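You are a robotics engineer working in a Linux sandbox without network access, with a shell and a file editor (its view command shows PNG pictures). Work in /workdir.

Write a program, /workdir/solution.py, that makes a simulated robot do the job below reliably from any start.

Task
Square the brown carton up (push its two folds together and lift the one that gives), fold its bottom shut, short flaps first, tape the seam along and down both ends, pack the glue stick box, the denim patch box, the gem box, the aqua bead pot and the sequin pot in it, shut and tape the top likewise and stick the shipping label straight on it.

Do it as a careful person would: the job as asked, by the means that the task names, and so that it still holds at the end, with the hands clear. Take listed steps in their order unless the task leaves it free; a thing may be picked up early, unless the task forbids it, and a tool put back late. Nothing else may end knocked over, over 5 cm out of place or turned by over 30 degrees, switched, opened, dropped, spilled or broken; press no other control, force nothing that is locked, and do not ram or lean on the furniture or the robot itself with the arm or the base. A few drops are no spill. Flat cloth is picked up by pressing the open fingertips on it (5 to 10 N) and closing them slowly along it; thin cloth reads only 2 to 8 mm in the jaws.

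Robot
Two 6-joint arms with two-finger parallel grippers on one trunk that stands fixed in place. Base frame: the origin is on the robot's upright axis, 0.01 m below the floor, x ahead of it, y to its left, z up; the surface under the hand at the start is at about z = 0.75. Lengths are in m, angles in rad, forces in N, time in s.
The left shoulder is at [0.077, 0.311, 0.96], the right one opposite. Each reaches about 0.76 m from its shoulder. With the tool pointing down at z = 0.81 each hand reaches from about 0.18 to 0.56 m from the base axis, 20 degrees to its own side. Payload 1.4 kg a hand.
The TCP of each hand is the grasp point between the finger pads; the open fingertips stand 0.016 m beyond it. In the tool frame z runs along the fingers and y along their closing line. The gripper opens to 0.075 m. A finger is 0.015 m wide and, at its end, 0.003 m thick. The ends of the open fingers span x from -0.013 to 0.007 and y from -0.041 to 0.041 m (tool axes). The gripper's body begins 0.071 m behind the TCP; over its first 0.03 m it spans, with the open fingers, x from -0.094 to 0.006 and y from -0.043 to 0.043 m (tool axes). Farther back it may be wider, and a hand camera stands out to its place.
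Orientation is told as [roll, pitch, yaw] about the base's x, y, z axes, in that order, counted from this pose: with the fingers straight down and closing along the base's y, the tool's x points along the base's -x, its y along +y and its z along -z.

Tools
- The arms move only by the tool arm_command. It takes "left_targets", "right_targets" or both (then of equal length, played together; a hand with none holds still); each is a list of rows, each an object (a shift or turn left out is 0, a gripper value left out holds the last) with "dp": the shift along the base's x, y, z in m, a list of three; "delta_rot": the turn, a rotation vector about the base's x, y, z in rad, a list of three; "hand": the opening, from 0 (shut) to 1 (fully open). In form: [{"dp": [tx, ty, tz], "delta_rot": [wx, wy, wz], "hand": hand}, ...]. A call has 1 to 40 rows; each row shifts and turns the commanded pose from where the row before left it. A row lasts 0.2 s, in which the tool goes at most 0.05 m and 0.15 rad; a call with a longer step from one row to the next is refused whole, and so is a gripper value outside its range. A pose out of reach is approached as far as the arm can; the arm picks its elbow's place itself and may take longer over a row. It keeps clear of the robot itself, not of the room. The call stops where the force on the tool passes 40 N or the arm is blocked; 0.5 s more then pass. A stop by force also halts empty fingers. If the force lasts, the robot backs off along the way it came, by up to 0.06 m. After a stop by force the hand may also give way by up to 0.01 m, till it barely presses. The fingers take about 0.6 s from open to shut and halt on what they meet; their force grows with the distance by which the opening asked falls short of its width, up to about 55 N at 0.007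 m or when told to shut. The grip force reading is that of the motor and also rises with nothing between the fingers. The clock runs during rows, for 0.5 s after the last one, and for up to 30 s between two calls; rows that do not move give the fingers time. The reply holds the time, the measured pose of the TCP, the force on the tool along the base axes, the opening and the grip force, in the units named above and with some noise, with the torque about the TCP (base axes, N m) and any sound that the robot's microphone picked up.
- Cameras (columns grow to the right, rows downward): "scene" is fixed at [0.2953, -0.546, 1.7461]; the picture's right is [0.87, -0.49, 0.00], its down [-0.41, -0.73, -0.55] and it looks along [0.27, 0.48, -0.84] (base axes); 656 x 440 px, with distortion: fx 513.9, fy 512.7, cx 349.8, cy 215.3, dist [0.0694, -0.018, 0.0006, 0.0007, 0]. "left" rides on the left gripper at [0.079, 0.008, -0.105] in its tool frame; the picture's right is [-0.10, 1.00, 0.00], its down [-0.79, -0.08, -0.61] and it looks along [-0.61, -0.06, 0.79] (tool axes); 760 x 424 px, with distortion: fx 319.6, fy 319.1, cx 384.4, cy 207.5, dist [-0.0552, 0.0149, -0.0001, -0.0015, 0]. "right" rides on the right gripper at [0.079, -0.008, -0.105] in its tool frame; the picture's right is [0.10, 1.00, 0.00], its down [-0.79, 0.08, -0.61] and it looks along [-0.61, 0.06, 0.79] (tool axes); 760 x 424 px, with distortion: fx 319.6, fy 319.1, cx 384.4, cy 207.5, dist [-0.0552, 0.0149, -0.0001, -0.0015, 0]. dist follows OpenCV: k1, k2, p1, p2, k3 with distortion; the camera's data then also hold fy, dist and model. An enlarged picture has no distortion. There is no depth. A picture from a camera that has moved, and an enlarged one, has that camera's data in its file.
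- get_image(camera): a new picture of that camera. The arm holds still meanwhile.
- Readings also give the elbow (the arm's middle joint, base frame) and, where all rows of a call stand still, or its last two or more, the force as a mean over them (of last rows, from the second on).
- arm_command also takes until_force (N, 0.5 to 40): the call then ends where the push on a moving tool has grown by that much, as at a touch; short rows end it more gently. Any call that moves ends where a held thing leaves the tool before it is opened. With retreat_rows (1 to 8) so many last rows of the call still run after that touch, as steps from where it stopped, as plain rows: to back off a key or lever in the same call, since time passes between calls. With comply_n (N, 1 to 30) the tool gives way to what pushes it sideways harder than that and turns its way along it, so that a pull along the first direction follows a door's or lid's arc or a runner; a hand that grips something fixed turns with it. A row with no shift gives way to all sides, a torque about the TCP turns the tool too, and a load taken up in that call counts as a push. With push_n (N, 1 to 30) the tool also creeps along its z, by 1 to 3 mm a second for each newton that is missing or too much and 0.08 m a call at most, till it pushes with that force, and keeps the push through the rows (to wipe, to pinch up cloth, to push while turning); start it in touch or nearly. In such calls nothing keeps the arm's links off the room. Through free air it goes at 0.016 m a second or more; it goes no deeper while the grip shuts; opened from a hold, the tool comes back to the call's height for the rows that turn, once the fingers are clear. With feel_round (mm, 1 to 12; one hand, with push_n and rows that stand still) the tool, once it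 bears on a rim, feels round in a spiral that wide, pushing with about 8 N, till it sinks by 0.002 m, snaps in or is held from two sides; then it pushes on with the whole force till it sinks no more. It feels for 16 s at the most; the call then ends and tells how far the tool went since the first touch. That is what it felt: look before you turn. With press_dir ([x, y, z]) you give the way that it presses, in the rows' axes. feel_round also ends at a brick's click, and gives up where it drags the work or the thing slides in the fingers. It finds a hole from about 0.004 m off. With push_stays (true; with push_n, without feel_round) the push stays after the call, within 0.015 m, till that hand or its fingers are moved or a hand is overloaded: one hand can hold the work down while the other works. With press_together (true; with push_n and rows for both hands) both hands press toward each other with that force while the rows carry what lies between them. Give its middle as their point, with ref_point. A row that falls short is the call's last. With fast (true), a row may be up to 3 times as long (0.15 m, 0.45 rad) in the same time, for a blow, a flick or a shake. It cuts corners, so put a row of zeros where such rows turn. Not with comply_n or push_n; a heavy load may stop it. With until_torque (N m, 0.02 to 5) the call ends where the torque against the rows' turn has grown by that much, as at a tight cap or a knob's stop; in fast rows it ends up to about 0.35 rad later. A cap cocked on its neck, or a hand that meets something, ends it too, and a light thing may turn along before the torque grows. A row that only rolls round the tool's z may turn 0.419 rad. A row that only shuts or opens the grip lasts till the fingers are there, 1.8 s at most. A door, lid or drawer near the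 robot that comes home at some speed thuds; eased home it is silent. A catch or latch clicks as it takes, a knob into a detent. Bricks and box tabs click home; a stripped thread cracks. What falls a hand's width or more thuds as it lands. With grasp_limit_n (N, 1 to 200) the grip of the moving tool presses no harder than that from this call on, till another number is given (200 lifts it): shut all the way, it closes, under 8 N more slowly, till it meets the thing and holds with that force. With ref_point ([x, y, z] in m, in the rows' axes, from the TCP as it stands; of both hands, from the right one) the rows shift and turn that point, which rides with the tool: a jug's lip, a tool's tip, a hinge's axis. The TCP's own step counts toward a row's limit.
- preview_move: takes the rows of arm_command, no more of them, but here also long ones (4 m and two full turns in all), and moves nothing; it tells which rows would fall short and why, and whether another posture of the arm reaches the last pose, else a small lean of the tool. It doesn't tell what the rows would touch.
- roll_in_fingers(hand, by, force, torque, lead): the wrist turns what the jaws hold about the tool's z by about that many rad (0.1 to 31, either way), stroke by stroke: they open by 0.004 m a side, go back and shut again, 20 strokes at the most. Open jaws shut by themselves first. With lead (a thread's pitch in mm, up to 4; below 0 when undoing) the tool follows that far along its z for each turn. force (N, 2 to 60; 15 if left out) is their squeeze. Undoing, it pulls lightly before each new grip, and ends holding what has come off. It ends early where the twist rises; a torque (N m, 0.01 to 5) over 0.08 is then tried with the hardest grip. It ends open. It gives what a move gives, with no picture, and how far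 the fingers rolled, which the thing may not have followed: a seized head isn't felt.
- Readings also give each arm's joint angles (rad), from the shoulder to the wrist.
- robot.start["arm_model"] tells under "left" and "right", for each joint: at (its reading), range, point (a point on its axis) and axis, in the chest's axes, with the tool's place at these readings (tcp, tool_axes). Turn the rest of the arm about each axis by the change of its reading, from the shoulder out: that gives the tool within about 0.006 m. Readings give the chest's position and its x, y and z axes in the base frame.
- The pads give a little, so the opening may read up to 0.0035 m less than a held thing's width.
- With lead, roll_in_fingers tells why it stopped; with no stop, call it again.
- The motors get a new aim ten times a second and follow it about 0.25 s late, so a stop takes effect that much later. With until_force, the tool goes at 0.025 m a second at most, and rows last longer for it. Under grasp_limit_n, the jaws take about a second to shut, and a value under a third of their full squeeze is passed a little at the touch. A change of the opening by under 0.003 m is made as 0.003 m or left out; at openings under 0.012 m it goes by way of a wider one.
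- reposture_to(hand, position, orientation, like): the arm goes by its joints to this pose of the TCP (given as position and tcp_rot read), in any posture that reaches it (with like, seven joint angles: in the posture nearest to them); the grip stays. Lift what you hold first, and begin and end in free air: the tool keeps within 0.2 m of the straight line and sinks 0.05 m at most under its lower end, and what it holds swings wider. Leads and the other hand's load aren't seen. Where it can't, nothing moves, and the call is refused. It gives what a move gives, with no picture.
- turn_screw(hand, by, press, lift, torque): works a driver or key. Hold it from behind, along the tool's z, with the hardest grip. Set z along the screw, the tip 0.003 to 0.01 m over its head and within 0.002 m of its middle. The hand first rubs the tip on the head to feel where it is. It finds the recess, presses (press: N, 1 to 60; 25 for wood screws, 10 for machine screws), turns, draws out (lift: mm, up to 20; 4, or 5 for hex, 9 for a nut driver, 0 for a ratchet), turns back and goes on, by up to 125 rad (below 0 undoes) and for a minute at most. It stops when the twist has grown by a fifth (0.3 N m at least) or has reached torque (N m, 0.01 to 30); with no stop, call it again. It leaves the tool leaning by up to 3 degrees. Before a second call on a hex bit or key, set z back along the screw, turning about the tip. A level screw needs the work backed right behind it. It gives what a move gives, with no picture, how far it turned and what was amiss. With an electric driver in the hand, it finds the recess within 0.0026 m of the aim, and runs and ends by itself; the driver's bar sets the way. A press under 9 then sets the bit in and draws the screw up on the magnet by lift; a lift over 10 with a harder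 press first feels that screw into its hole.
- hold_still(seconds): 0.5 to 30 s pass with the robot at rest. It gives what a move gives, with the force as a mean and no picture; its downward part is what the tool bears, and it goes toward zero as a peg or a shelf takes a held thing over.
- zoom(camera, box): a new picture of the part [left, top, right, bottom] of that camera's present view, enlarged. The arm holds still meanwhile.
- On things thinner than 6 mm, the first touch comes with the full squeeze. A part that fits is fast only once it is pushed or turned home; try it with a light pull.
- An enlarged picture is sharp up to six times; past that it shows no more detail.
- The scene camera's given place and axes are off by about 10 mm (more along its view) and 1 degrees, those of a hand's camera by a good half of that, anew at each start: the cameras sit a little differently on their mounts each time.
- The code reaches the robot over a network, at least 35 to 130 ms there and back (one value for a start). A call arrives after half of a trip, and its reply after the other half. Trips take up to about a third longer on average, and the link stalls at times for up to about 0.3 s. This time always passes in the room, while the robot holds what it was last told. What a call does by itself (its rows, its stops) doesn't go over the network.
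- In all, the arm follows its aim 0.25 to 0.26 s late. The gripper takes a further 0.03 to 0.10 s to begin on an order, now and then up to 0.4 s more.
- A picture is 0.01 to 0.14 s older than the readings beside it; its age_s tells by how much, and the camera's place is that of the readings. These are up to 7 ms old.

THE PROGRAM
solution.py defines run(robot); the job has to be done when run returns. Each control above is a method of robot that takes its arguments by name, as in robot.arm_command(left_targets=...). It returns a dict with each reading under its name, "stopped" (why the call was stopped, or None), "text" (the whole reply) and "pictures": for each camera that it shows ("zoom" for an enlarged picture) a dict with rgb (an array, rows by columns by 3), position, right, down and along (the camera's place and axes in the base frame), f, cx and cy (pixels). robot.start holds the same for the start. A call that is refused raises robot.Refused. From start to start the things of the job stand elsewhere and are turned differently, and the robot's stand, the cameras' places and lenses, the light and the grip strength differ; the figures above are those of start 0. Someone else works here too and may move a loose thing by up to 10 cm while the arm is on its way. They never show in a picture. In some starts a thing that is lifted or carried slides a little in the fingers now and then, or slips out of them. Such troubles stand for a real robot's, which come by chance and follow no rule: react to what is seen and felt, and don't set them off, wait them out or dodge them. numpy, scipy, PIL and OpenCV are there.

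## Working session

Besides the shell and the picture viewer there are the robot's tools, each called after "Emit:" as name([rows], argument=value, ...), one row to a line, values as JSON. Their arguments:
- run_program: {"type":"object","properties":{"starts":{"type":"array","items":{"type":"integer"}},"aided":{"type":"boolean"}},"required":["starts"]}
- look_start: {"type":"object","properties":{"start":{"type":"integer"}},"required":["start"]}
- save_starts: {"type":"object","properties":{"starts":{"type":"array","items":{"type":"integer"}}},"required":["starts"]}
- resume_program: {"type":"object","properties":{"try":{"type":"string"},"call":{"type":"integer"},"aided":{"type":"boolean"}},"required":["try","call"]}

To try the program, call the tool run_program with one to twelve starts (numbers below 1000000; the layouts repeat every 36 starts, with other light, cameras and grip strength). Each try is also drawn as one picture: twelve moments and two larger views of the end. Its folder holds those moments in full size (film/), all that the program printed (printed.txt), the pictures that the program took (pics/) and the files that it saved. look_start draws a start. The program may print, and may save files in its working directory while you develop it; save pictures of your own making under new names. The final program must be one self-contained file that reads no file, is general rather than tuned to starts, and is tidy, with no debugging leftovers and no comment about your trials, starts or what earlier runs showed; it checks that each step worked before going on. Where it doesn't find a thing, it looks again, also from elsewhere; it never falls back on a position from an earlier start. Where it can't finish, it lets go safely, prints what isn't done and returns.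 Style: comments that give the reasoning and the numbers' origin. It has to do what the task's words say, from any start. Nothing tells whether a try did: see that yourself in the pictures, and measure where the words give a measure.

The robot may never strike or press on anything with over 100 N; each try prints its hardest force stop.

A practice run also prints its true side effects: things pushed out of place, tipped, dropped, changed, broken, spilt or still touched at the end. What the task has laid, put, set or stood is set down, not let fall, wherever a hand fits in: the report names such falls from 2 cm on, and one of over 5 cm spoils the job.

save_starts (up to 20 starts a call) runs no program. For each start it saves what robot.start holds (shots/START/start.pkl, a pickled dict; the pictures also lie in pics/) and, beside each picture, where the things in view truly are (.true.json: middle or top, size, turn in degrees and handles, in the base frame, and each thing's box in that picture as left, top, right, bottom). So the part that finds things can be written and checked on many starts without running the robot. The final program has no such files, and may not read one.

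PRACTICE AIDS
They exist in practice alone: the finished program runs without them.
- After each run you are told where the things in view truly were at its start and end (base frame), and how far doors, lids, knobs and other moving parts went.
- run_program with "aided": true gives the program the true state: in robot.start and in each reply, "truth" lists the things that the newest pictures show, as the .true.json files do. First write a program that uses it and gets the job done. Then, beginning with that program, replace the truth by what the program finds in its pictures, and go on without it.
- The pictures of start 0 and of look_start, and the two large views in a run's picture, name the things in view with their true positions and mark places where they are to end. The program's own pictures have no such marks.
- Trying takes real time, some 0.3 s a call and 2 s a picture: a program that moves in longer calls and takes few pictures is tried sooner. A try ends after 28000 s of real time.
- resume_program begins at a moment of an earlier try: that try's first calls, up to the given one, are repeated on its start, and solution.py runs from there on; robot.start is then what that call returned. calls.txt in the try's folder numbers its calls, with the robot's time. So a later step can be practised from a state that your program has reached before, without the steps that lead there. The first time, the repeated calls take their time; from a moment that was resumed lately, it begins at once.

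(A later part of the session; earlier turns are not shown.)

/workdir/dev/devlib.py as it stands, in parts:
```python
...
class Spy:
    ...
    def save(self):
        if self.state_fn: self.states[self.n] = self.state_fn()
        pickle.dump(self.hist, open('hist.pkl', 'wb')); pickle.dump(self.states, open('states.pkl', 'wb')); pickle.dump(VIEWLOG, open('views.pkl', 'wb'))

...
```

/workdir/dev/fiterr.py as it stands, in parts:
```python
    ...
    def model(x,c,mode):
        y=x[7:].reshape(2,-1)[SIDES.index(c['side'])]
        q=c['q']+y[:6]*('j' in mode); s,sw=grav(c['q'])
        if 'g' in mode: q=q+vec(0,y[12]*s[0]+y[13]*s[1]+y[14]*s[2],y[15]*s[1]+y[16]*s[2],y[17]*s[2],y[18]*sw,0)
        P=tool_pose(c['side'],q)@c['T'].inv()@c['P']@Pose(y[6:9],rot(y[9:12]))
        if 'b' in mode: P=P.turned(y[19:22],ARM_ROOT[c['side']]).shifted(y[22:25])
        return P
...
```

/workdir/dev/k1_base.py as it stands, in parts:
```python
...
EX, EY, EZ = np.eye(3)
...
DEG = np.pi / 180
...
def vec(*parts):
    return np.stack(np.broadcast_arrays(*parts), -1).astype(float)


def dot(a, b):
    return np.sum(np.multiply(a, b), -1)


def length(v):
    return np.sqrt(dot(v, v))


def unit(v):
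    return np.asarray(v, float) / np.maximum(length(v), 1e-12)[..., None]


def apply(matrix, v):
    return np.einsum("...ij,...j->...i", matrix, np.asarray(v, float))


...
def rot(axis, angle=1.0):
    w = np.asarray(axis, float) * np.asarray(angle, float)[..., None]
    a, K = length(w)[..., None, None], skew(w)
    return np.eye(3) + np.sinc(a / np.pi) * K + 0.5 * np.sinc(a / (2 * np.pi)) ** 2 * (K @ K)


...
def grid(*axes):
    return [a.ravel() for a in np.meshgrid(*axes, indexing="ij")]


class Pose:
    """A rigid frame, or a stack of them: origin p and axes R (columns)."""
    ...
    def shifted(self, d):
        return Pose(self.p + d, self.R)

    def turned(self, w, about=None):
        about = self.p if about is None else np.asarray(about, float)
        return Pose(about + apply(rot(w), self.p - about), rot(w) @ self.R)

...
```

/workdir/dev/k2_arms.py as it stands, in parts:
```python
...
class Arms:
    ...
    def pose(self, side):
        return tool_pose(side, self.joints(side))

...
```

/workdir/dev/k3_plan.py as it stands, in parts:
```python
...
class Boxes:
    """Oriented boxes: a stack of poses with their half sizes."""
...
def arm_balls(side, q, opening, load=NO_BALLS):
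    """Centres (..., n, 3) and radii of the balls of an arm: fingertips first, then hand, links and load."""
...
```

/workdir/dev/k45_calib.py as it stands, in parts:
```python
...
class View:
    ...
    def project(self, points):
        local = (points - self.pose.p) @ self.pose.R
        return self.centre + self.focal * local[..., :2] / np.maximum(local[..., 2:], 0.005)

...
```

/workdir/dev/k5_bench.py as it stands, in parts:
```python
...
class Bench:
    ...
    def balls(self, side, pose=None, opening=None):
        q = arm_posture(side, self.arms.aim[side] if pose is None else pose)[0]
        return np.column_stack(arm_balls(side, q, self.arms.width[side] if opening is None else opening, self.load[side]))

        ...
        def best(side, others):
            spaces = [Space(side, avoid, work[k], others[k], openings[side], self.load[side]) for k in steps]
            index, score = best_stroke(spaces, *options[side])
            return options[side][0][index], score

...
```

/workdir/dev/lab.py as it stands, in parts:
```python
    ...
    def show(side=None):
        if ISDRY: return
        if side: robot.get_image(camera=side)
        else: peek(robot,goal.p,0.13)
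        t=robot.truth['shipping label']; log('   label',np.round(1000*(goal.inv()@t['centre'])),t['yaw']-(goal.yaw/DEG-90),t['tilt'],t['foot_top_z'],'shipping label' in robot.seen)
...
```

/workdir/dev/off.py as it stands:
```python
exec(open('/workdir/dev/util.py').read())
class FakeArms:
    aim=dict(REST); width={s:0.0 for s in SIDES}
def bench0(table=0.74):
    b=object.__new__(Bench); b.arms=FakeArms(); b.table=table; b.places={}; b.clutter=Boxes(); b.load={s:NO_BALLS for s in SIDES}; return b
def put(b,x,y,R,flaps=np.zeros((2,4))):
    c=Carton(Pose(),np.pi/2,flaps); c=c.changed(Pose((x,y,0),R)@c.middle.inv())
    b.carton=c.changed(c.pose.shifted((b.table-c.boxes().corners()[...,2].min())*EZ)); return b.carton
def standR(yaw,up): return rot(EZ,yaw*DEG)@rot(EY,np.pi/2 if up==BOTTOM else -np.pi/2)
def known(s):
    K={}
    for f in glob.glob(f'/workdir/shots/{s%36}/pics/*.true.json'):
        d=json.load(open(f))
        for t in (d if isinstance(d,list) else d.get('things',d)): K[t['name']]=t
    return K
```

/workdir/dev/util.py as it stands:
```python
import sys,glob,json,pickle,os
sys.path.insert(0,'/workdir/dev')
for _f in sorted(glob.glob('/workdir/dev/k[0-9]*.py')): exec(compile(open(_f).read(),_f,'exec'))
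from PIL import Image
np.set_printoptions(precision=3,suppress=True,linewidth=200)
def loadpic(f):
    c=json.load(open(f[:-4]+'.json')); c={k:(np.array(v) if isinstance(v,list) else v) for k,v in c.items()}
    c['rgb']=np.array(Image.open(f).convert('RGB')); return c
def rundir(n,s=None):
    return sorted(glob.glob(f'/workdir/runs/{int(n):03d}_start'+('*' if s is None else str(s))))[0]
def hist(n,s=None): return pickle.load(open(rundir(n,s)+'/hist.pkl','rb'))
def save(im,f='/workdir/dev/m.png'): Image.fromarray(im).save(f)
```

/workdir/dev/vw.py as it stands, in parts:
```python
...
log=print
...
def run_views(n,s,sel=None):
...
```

View /workdir/dev/m.png

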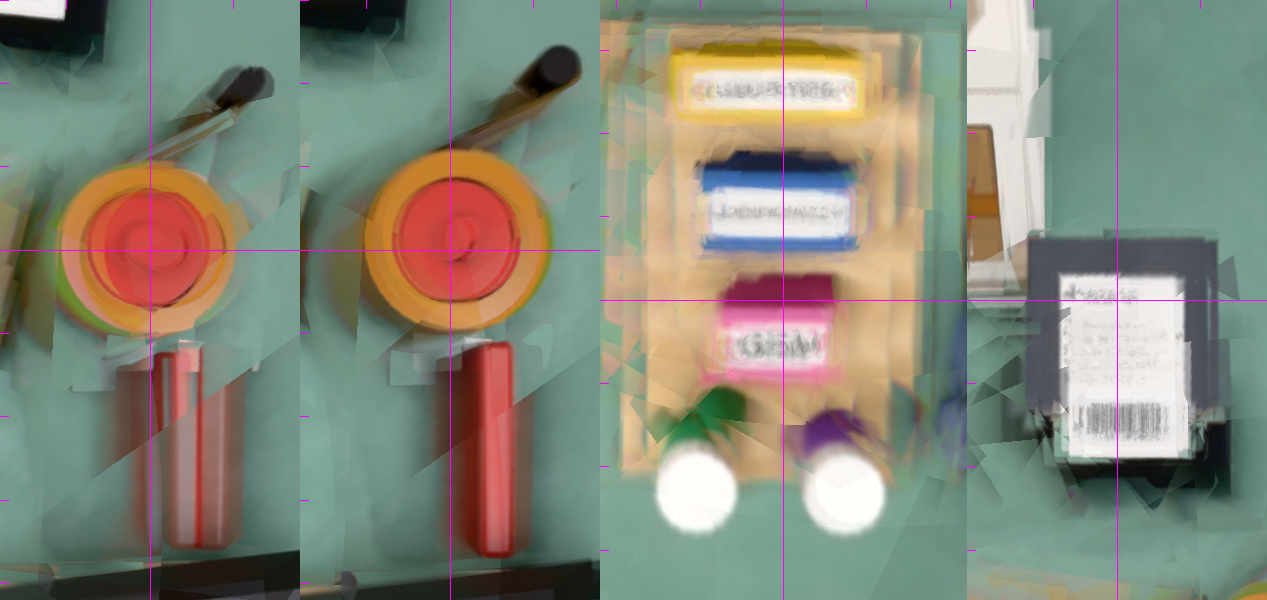

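```bash
cd /workdir && cat > dev/k6_eyes.py <<'EOF'


# ----------------------------------------------------------------------------
# Finding things: colours tell where a thing roughly is, its outline where exactly
# ----------------------------------------------------------------------------
TABLE_RGB = vec(125, 160, 142)  # every camera is balanced so that the table top looks like this
HIDDEN, MIXED, DARK, WHITE, TABLE, GREEN, BROWN, ORANGE, YELLOW, RED, PINK, PURPLE, BLUE = 2 ** np.arange(13)
# Ranges of hue (degrees), saturation and value.
COLOURS = {DARK: (0, 360, 0, 0.42, 0, 0.45), WHITE: (0, 360, 0, 0.14, 0.55, 9), TABLE: (115, 185, 0.12, 0.4, 0.22, 9),
           GREEN: (95, 180, 0.45, 1, 0.12, 9), BROWN: (17, 48, 0.18, 0.68, 0.15, 9), ORANGE: (19, 48, 0.68, 1, 0.15, 9),
           YELLOW: (42, 64, 0.45, 1, 0.3, 9), RED: (349, 376, 0.35, 1, 0.15, 9), PINK: (314, 349, 0.25, 1, 0.2, 9),
           PURPLE: (258, 314, 0.35, 1, 0.12, 9), BLUE: (195, 250, 0.42, 1, 0.12, 9)}
CARDBOARD = BROWN | ORANGE
PLAN_CELL = 0.005


def pick(image, pixels, default):
    """What an image holds at some pixels; `default` outside it."""
    column, row = np.moveaxis(np.rint(np.clip(pixels, -1, image.shape[1::-1])).astype(int), -1, 0)
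    return np.pad(image, [(0, 1)] * 2 + [(0, 0)] * (image.ndim - 2), constant_values=default)[row, column]


def white_balance(views, table):
    """Gains for a camera. The table top is the commonest colour among the less red half of what lies on it."""
    spots = vec(*grid(np.arange(0.33, 0.7, 0.025), np.arange(-0.6, 0.6, 0.025)), table)
    rgb = np.vstack([pick(view.rgb, view.project(spots), 0) for view in views])
    rgb = rgb[rgb.min(1) > 60]
    tint = np.log(rgb[:, ::2] / rgb[:, 1:2])
    alike = length(tint[tint[:, 0] < np.median(tint[:, 0])][::10, None] - tint) < 0.04
    return TABLE_RGB / np.median(rgb[alike[alike.sum(1).argmax()]], 0)


def silhouette(view, parts):
    """The pixels that convex parts cover, each given by its corners."""
    mask = np.zeros(view.rgb.shape[:2], np.uint8)
    for corners in parts:
        ahead = (corners - view.pose.p) @ view.pose.R[:, 2] - 0.02
        i, j = grid(np.flatnonzero(ahead > 0), np.flatnonzero(ahead <= 0))
        cut = corners[i] + (corners[j] - corners[i]) * (ahead[i] / (ahead[i] - ahead[j]))[:, None]
        if ahead.max() > 0:
            cv2.fillConvexPoly(mask, cv2.convexHull(np.int32(8 * view.project(np.vstack([corners[ahead > 0], cut])))), 1, shift=3)
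    return mask > 0


def name_colours(view, gain, balls):
    """Give each pixel one of the COLOURS, or HIDDEN where it shows one of the arms' `balls`."""
    hue, view.saturation, value = cv2.split(cv2.cvtColor(cv2.GaussianBlur(np.float32(view.rgb * gain / 255), (3, 3), 0.6), cv2.COLOR_RGB2HSV))
    view.colours = np.where(value < 0.15, DARK, MIXED)
    for colour, (h0, h1, s0, s1, v0, v1) in COLOURS.items():
        view.colours[((hue - h0) % 360 <= h1 - h0) & (view.saturation >= s0) & (view.saturation <= s1) & (value >= v0) & (value <= v1)] = colour
    around = unit(vec(*grid(*[(-1, 0, 1)] * 3)))
    view.colours[silhouette(view, balls[:, None, :3] + 1.25 * balls[:, None, 3:] * around)] = HIDDEN


def colours_beside(view, others):
    """A view's colours, with the boxes `others` blanked out."""
    return np.where(silhouette(view, Boxes(others.pose, others.half + 0.004).corners()), HIDDEN, view.colours)


def agreement(views, colours, points, wanted):
    """From -1 to 1: how far the views agree that the points show one of the `wanted` colours."""
    seen = np.array([pick(image, view.project(points), HIDDEN) for view, image in zip(views, colours)])
    weight = (seen != HIDDEN) * np.array([0.1 + unit(view.pose.p - points)[..., 2] ** 4 for view in views])
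    return (weight * np.where(seen & wanted, 1, -1)).sum(0) / (weight.sum(0) + 0.1)


def search(views, pattern, near, reach, turns, others=Boxes()):
    """The pose, shifted from `near` along the table and turned by one of `turns`, at which a pattern matches best.

    A pattern lists groups of points, each with the colours that it should show.
    """
    colours, steps = [colours_beside(view, others) for view in views], np.arange(-reach, reach, PLAN_CELL)
    cells, scores = near.p + vec(steps[:, None], steps, 0), np.zeros((len(turns), len(steps), len(steps)), np.float32)
    for points, wanted in pattern:
        points = apply(near.R, points)
        size, levels = int(length(points[:, :2]).max() / PLAN_CELL) + 2, np.rint(points[:, 2] / 0.025)
        for level in np.unique(levels):
            layer = points[levels == level]
            shown = np.float32(agreement(views, colours, cells + layer[:, 2].mean() * EZ, wanted))
            for score, turn in zip(scores, turns):
                stencil = np.zeros((2 * size + 1,) * 2, np.float32)
                np.add.at(stencil, tuple(size + np.rint(apply(rot(EZ, turn), layer).T[:2] / PLAN_CELL).astype(int)), 1 / len(points))
                score += cv2.filter2D(shown, -1, stencil, borderType=cv2.BORDER_CONSTANT)
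    turn, *cell = np.unravel_index(ndimage.gaussian_filter(scores, 0.7).argmax(), scores.shape)
    return Pose(cells[tuple(cell)], rot(EZ, turns[turn]) @ near.R)


def outline(view, parts):
    """Points every few pixels along the outline of convex parts, as shares between two corners, and its outward normals."""
    pixels, (count, each, _) = view.project(parts), parts.shape
    hulls = [each * k + cv2.convexHull(np.float32(pixels[k]), returnPoints=False).ravel() for k in range(count)]
    first, second = np.concatenate(hulls), np.concatenate([np.roll(hull, -1) for hull in hulls])
    corners, pixels = parts.reshape(-1, 3), pixels.reshape(-1, 2)
    ahead = (corners - view.pose.p) @ view.pose.R[:, 2] > 0.02
    samples = np.minimum(length(pixels[second] - pixels[first]) / 6 + 0.6, 60).astype(int) * (ahead[first] & ahead[second])
    share = np.concatenate([(np.arange(n) + 0.5) / max(n, 1) for n in samples])[:, None]
    first, second = np.repeat(first, samples), np.repeat(second, samples)
    normal = unit(pixels[second] - pixels[first])[:, ::-1] * (1, -1)
    at = view.project(corners[first] * (1 - share) + corners[second] * share)
    keep = ~pick(silhouette(view, parts), at[:, None] + normal[:, None] * vec(2, 5)[:, None], True).any(1)
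    return first[keep], second[keep], share[keep], at[keep], normal[keep]


def fit_outline(views, model, spread, inside, outside, others=Boxes(), reaches=(20, 12, 7, 4, 4)):
    """The parameters for which the outline of the parts `model(parameters)` runs between `inside` and `outside` colours.

    Each is expected within about its `spread` of zero. Also returns the share of the outline in sight that fits.
    """
    colours, spread = [colours_beside(view, others) for view in views], np.asarray(spread, float)
    x = np.zeros(len(spread))
    for reach in reaches:  # pixels
        parts = np.array([model(x + step) for step in np.vstack([0 * x, 1e-3 * np.diag(spread)])])
        corners, steps = parts.reshape(len(parts), -1, 3), np.arange(-reach - 3, reach + 4)
        slopes, misses = [], []
        for view, image in zip(views, colours):
            first, second, share, at, normal = outline(view, parts[0])
            seen = pick(image, at[:, None] + normal[:, None] * steps[:, None], HIDDEN)
            runs = [np.lib.stride_tricks.sliding_window_view(seen & wanted > 0, 3, 1).sum(-1) for wanted in (inside, outside)]
            edge = np.where(np.minimum(runs[0][:, :-4], runs[1][:, 4:]) >= 2, runs[0][:, :-4] + runs[1][:, 4:], -9)
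            nearest = (edge - np.abs(steps[3:-3]) / reach).argmax(1)[:, None] - reach
            vote = 4.0**edge * (np.abs(steps[3:-3] - nearest) <= 2)
            miss = np.where(edge.max(1) > 0, vote @ steps[3:-3] / vote.sum(1), 1e3)
            moved = dot(view.project(corners[1:, first] * (1 - share) + corners[1:, second] * share) - at, normal)
            in_sight = (seen[:, reach:reach + 7] != HIDDEN).all(1) | (miss < reach)
            slopes.append(1e3 * moved.T[in_sight])
            misses.append(miss[in_sight])
        slope, miss, step = np.vstack(slopes), np.concatenate(misses), 0 * x
        for tolerance in np.geomspace(reach, max(reach / 4, 1.5), 5):
            # Neighbouring points err alike, so about ten of them count as one.
            weighted = slope.T * 0.1 / (1 + ((miss - slope @ step) / tolerance) ** 2) ** 2
            step = np.linalg.solve(weighted @ slope + np.eye(len(x)), weighted @ miss - x / spread)
        x = x + step * spread
    return x, (np.abs(miss - slope @ step) < 3).sum() / (len(miss) + 10)


def fit_place(views, parts, near, inside, outside, others=Boxes(), height=0.0003):
    """The pose of a rigid thing that stands on a level surface, which is known within `height`, and how well it fits."""
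    def place(x):
        return near.shifted(x[:3]).turned(x[3] * EZ)

    x, quality = fit_outline(views, lambda x: place(x) @ parts, (0.02, 0.02, height, 0.2), inside, outside, others)
    return place(x), quality


def ring(radius, z):
    angles = np.arange(24) * 15 * DEG
    return vec(radius * np.cos(angles), radius * np.sin(angles), np.reshape(z, (-1, 1))).reshape(-1, 3)


def border(long, wide, z):
    square = ring(1, 0)[:, :2]
    return vec(*(square / np.abs(square).max(1, keepdims=True) * (long / 2, wide / 2)).T, z)
EOF
python3 -c "
exec(open('dev/vw.py').read())
PAL=np.array([(0,255,255),(128,128,128),(0,0,0),(255,255,255),(125,190,142),(0,110,0),(190,150,100),(255,120,0),(255,255,0),(255,0,0),(255,100,200),(130,0,200),(0,0,255)],np.uint8)
R=[]
for s,i in ((8,11),(4,10),(1,10)):
    V=run_views(59,s); v=V[i]; g=white_balance(V[i%2::2],.75); print(g)
    name_colours(v,g,np.vstack([np.column_stack(arm_balls(w.side,w.q,0)) for w in V[i//2*2:][:2]]))
    R.append(np.hstack([v.rgb,PAL[np.log2(v.colours).astype(int)]]))
save(np.vstack(R))
"
```

```text
[0.926 1.006 1.174]
[0.947 0.994 1.022]
[1.059 1.067 1.044]
```

View /workdir/dev/m.png

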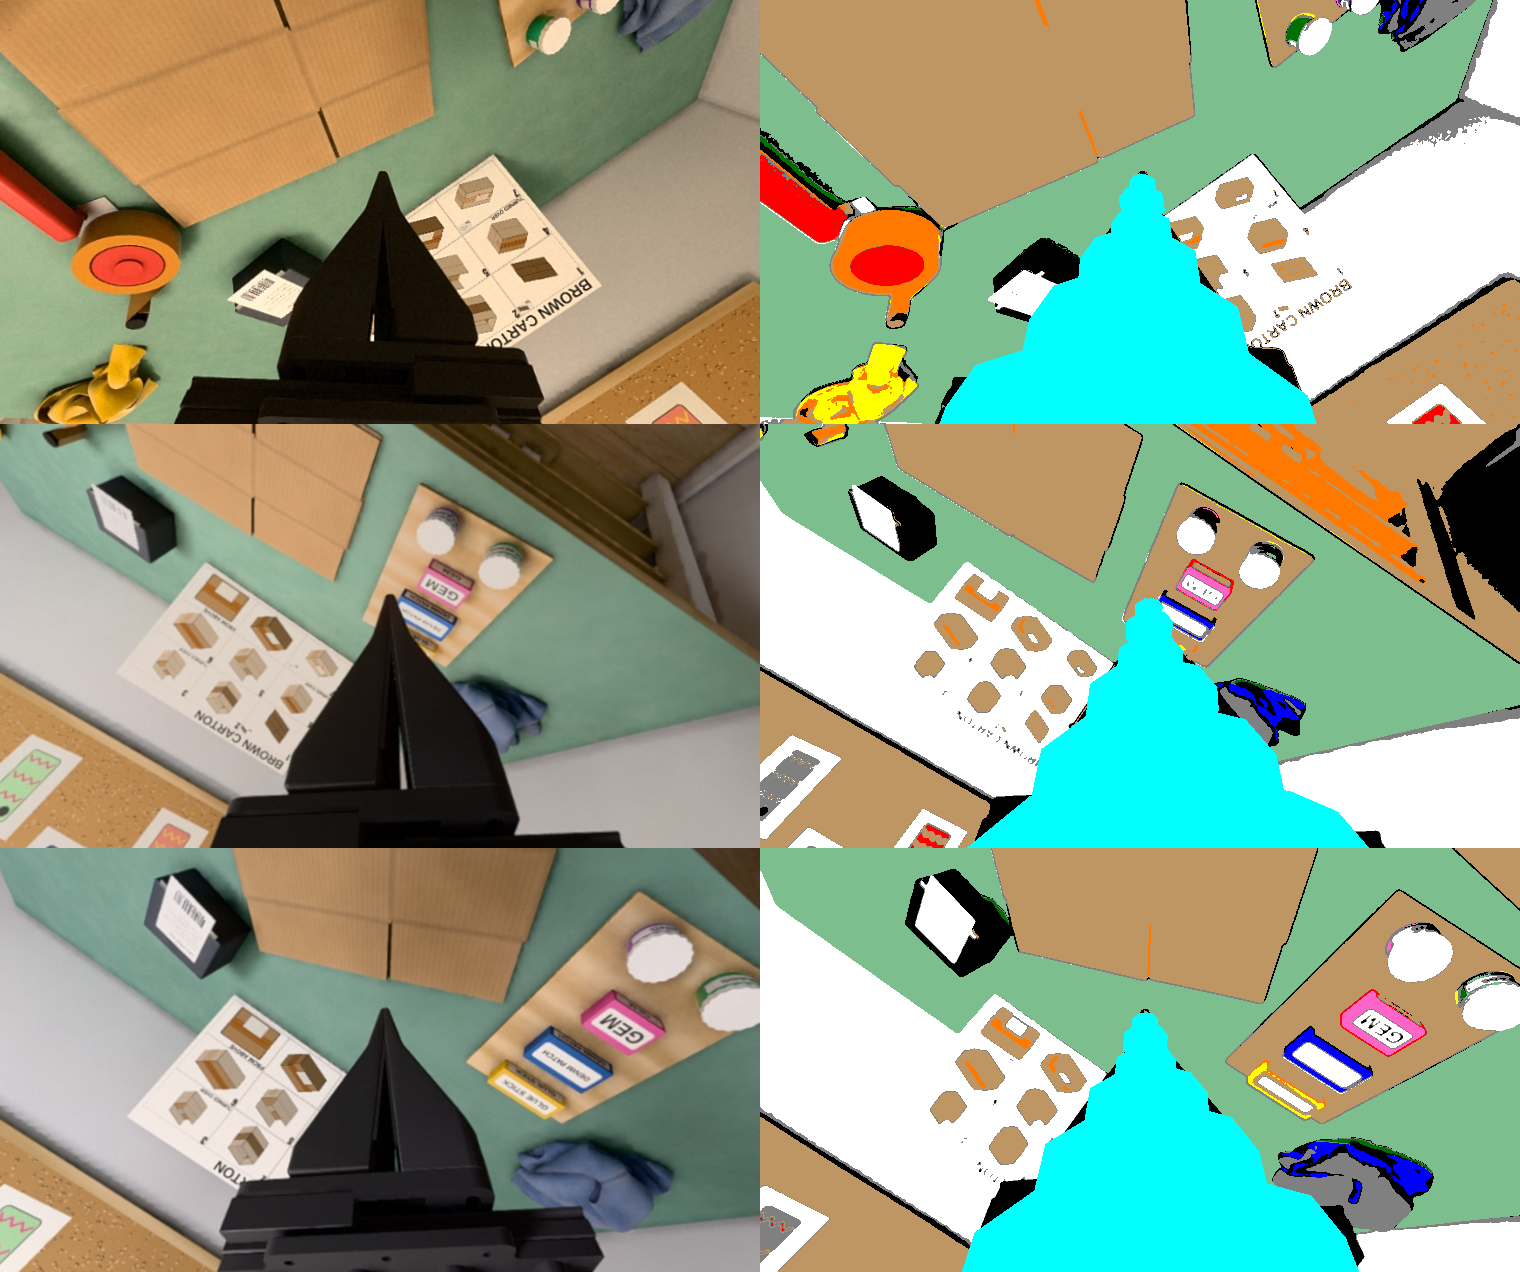

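```bash
cd /workdir && ls && ls dev && wc -l dev/k*.py dev/devlib.py dev/vw.py dev/off.py dev/build.py
```

```text
dev
pics
runs
shots
solution.py
start0
B
L
build.py
c1.py
c2.py
c3.py
c4.py
cal
devlib.py
dry.py
e1.py
e1_hook.py
e2.py
e3.py
e4.py
e5.py
e6.py
e7.py
e8.py
e9.py
fiterr.py
fiterr2.py
g.py
k1_base.py
k2_arms.py
k3_plan.py
k45_calib.py
k4_things.py
k5_bench.py
k6_eyes.py
k7_carton.py
k8_tape.py
k9_pack.py
lab.py
m.png
mont.py
off.py
sfm.py
t1.py
tab.py
tp.py
util.py
vw.py
  217 dev/k1_base.py
  157 dev/k2_arms.py
  185 dev/k3_plan.py
   97 dev/k45_calib.py
   69 dev/k4_things.py
  130 dev/k5_bench.py
  152 dev/k6_eyes.py
  218 dev/k7_carton.py
  113 dev/k8_tape.py
   51 dev/k9_pack.py
  192 dev/devlib.py
   43 dev/vw.py
   15 dev/off.py
   28 dev/build.py
 1667 total
```

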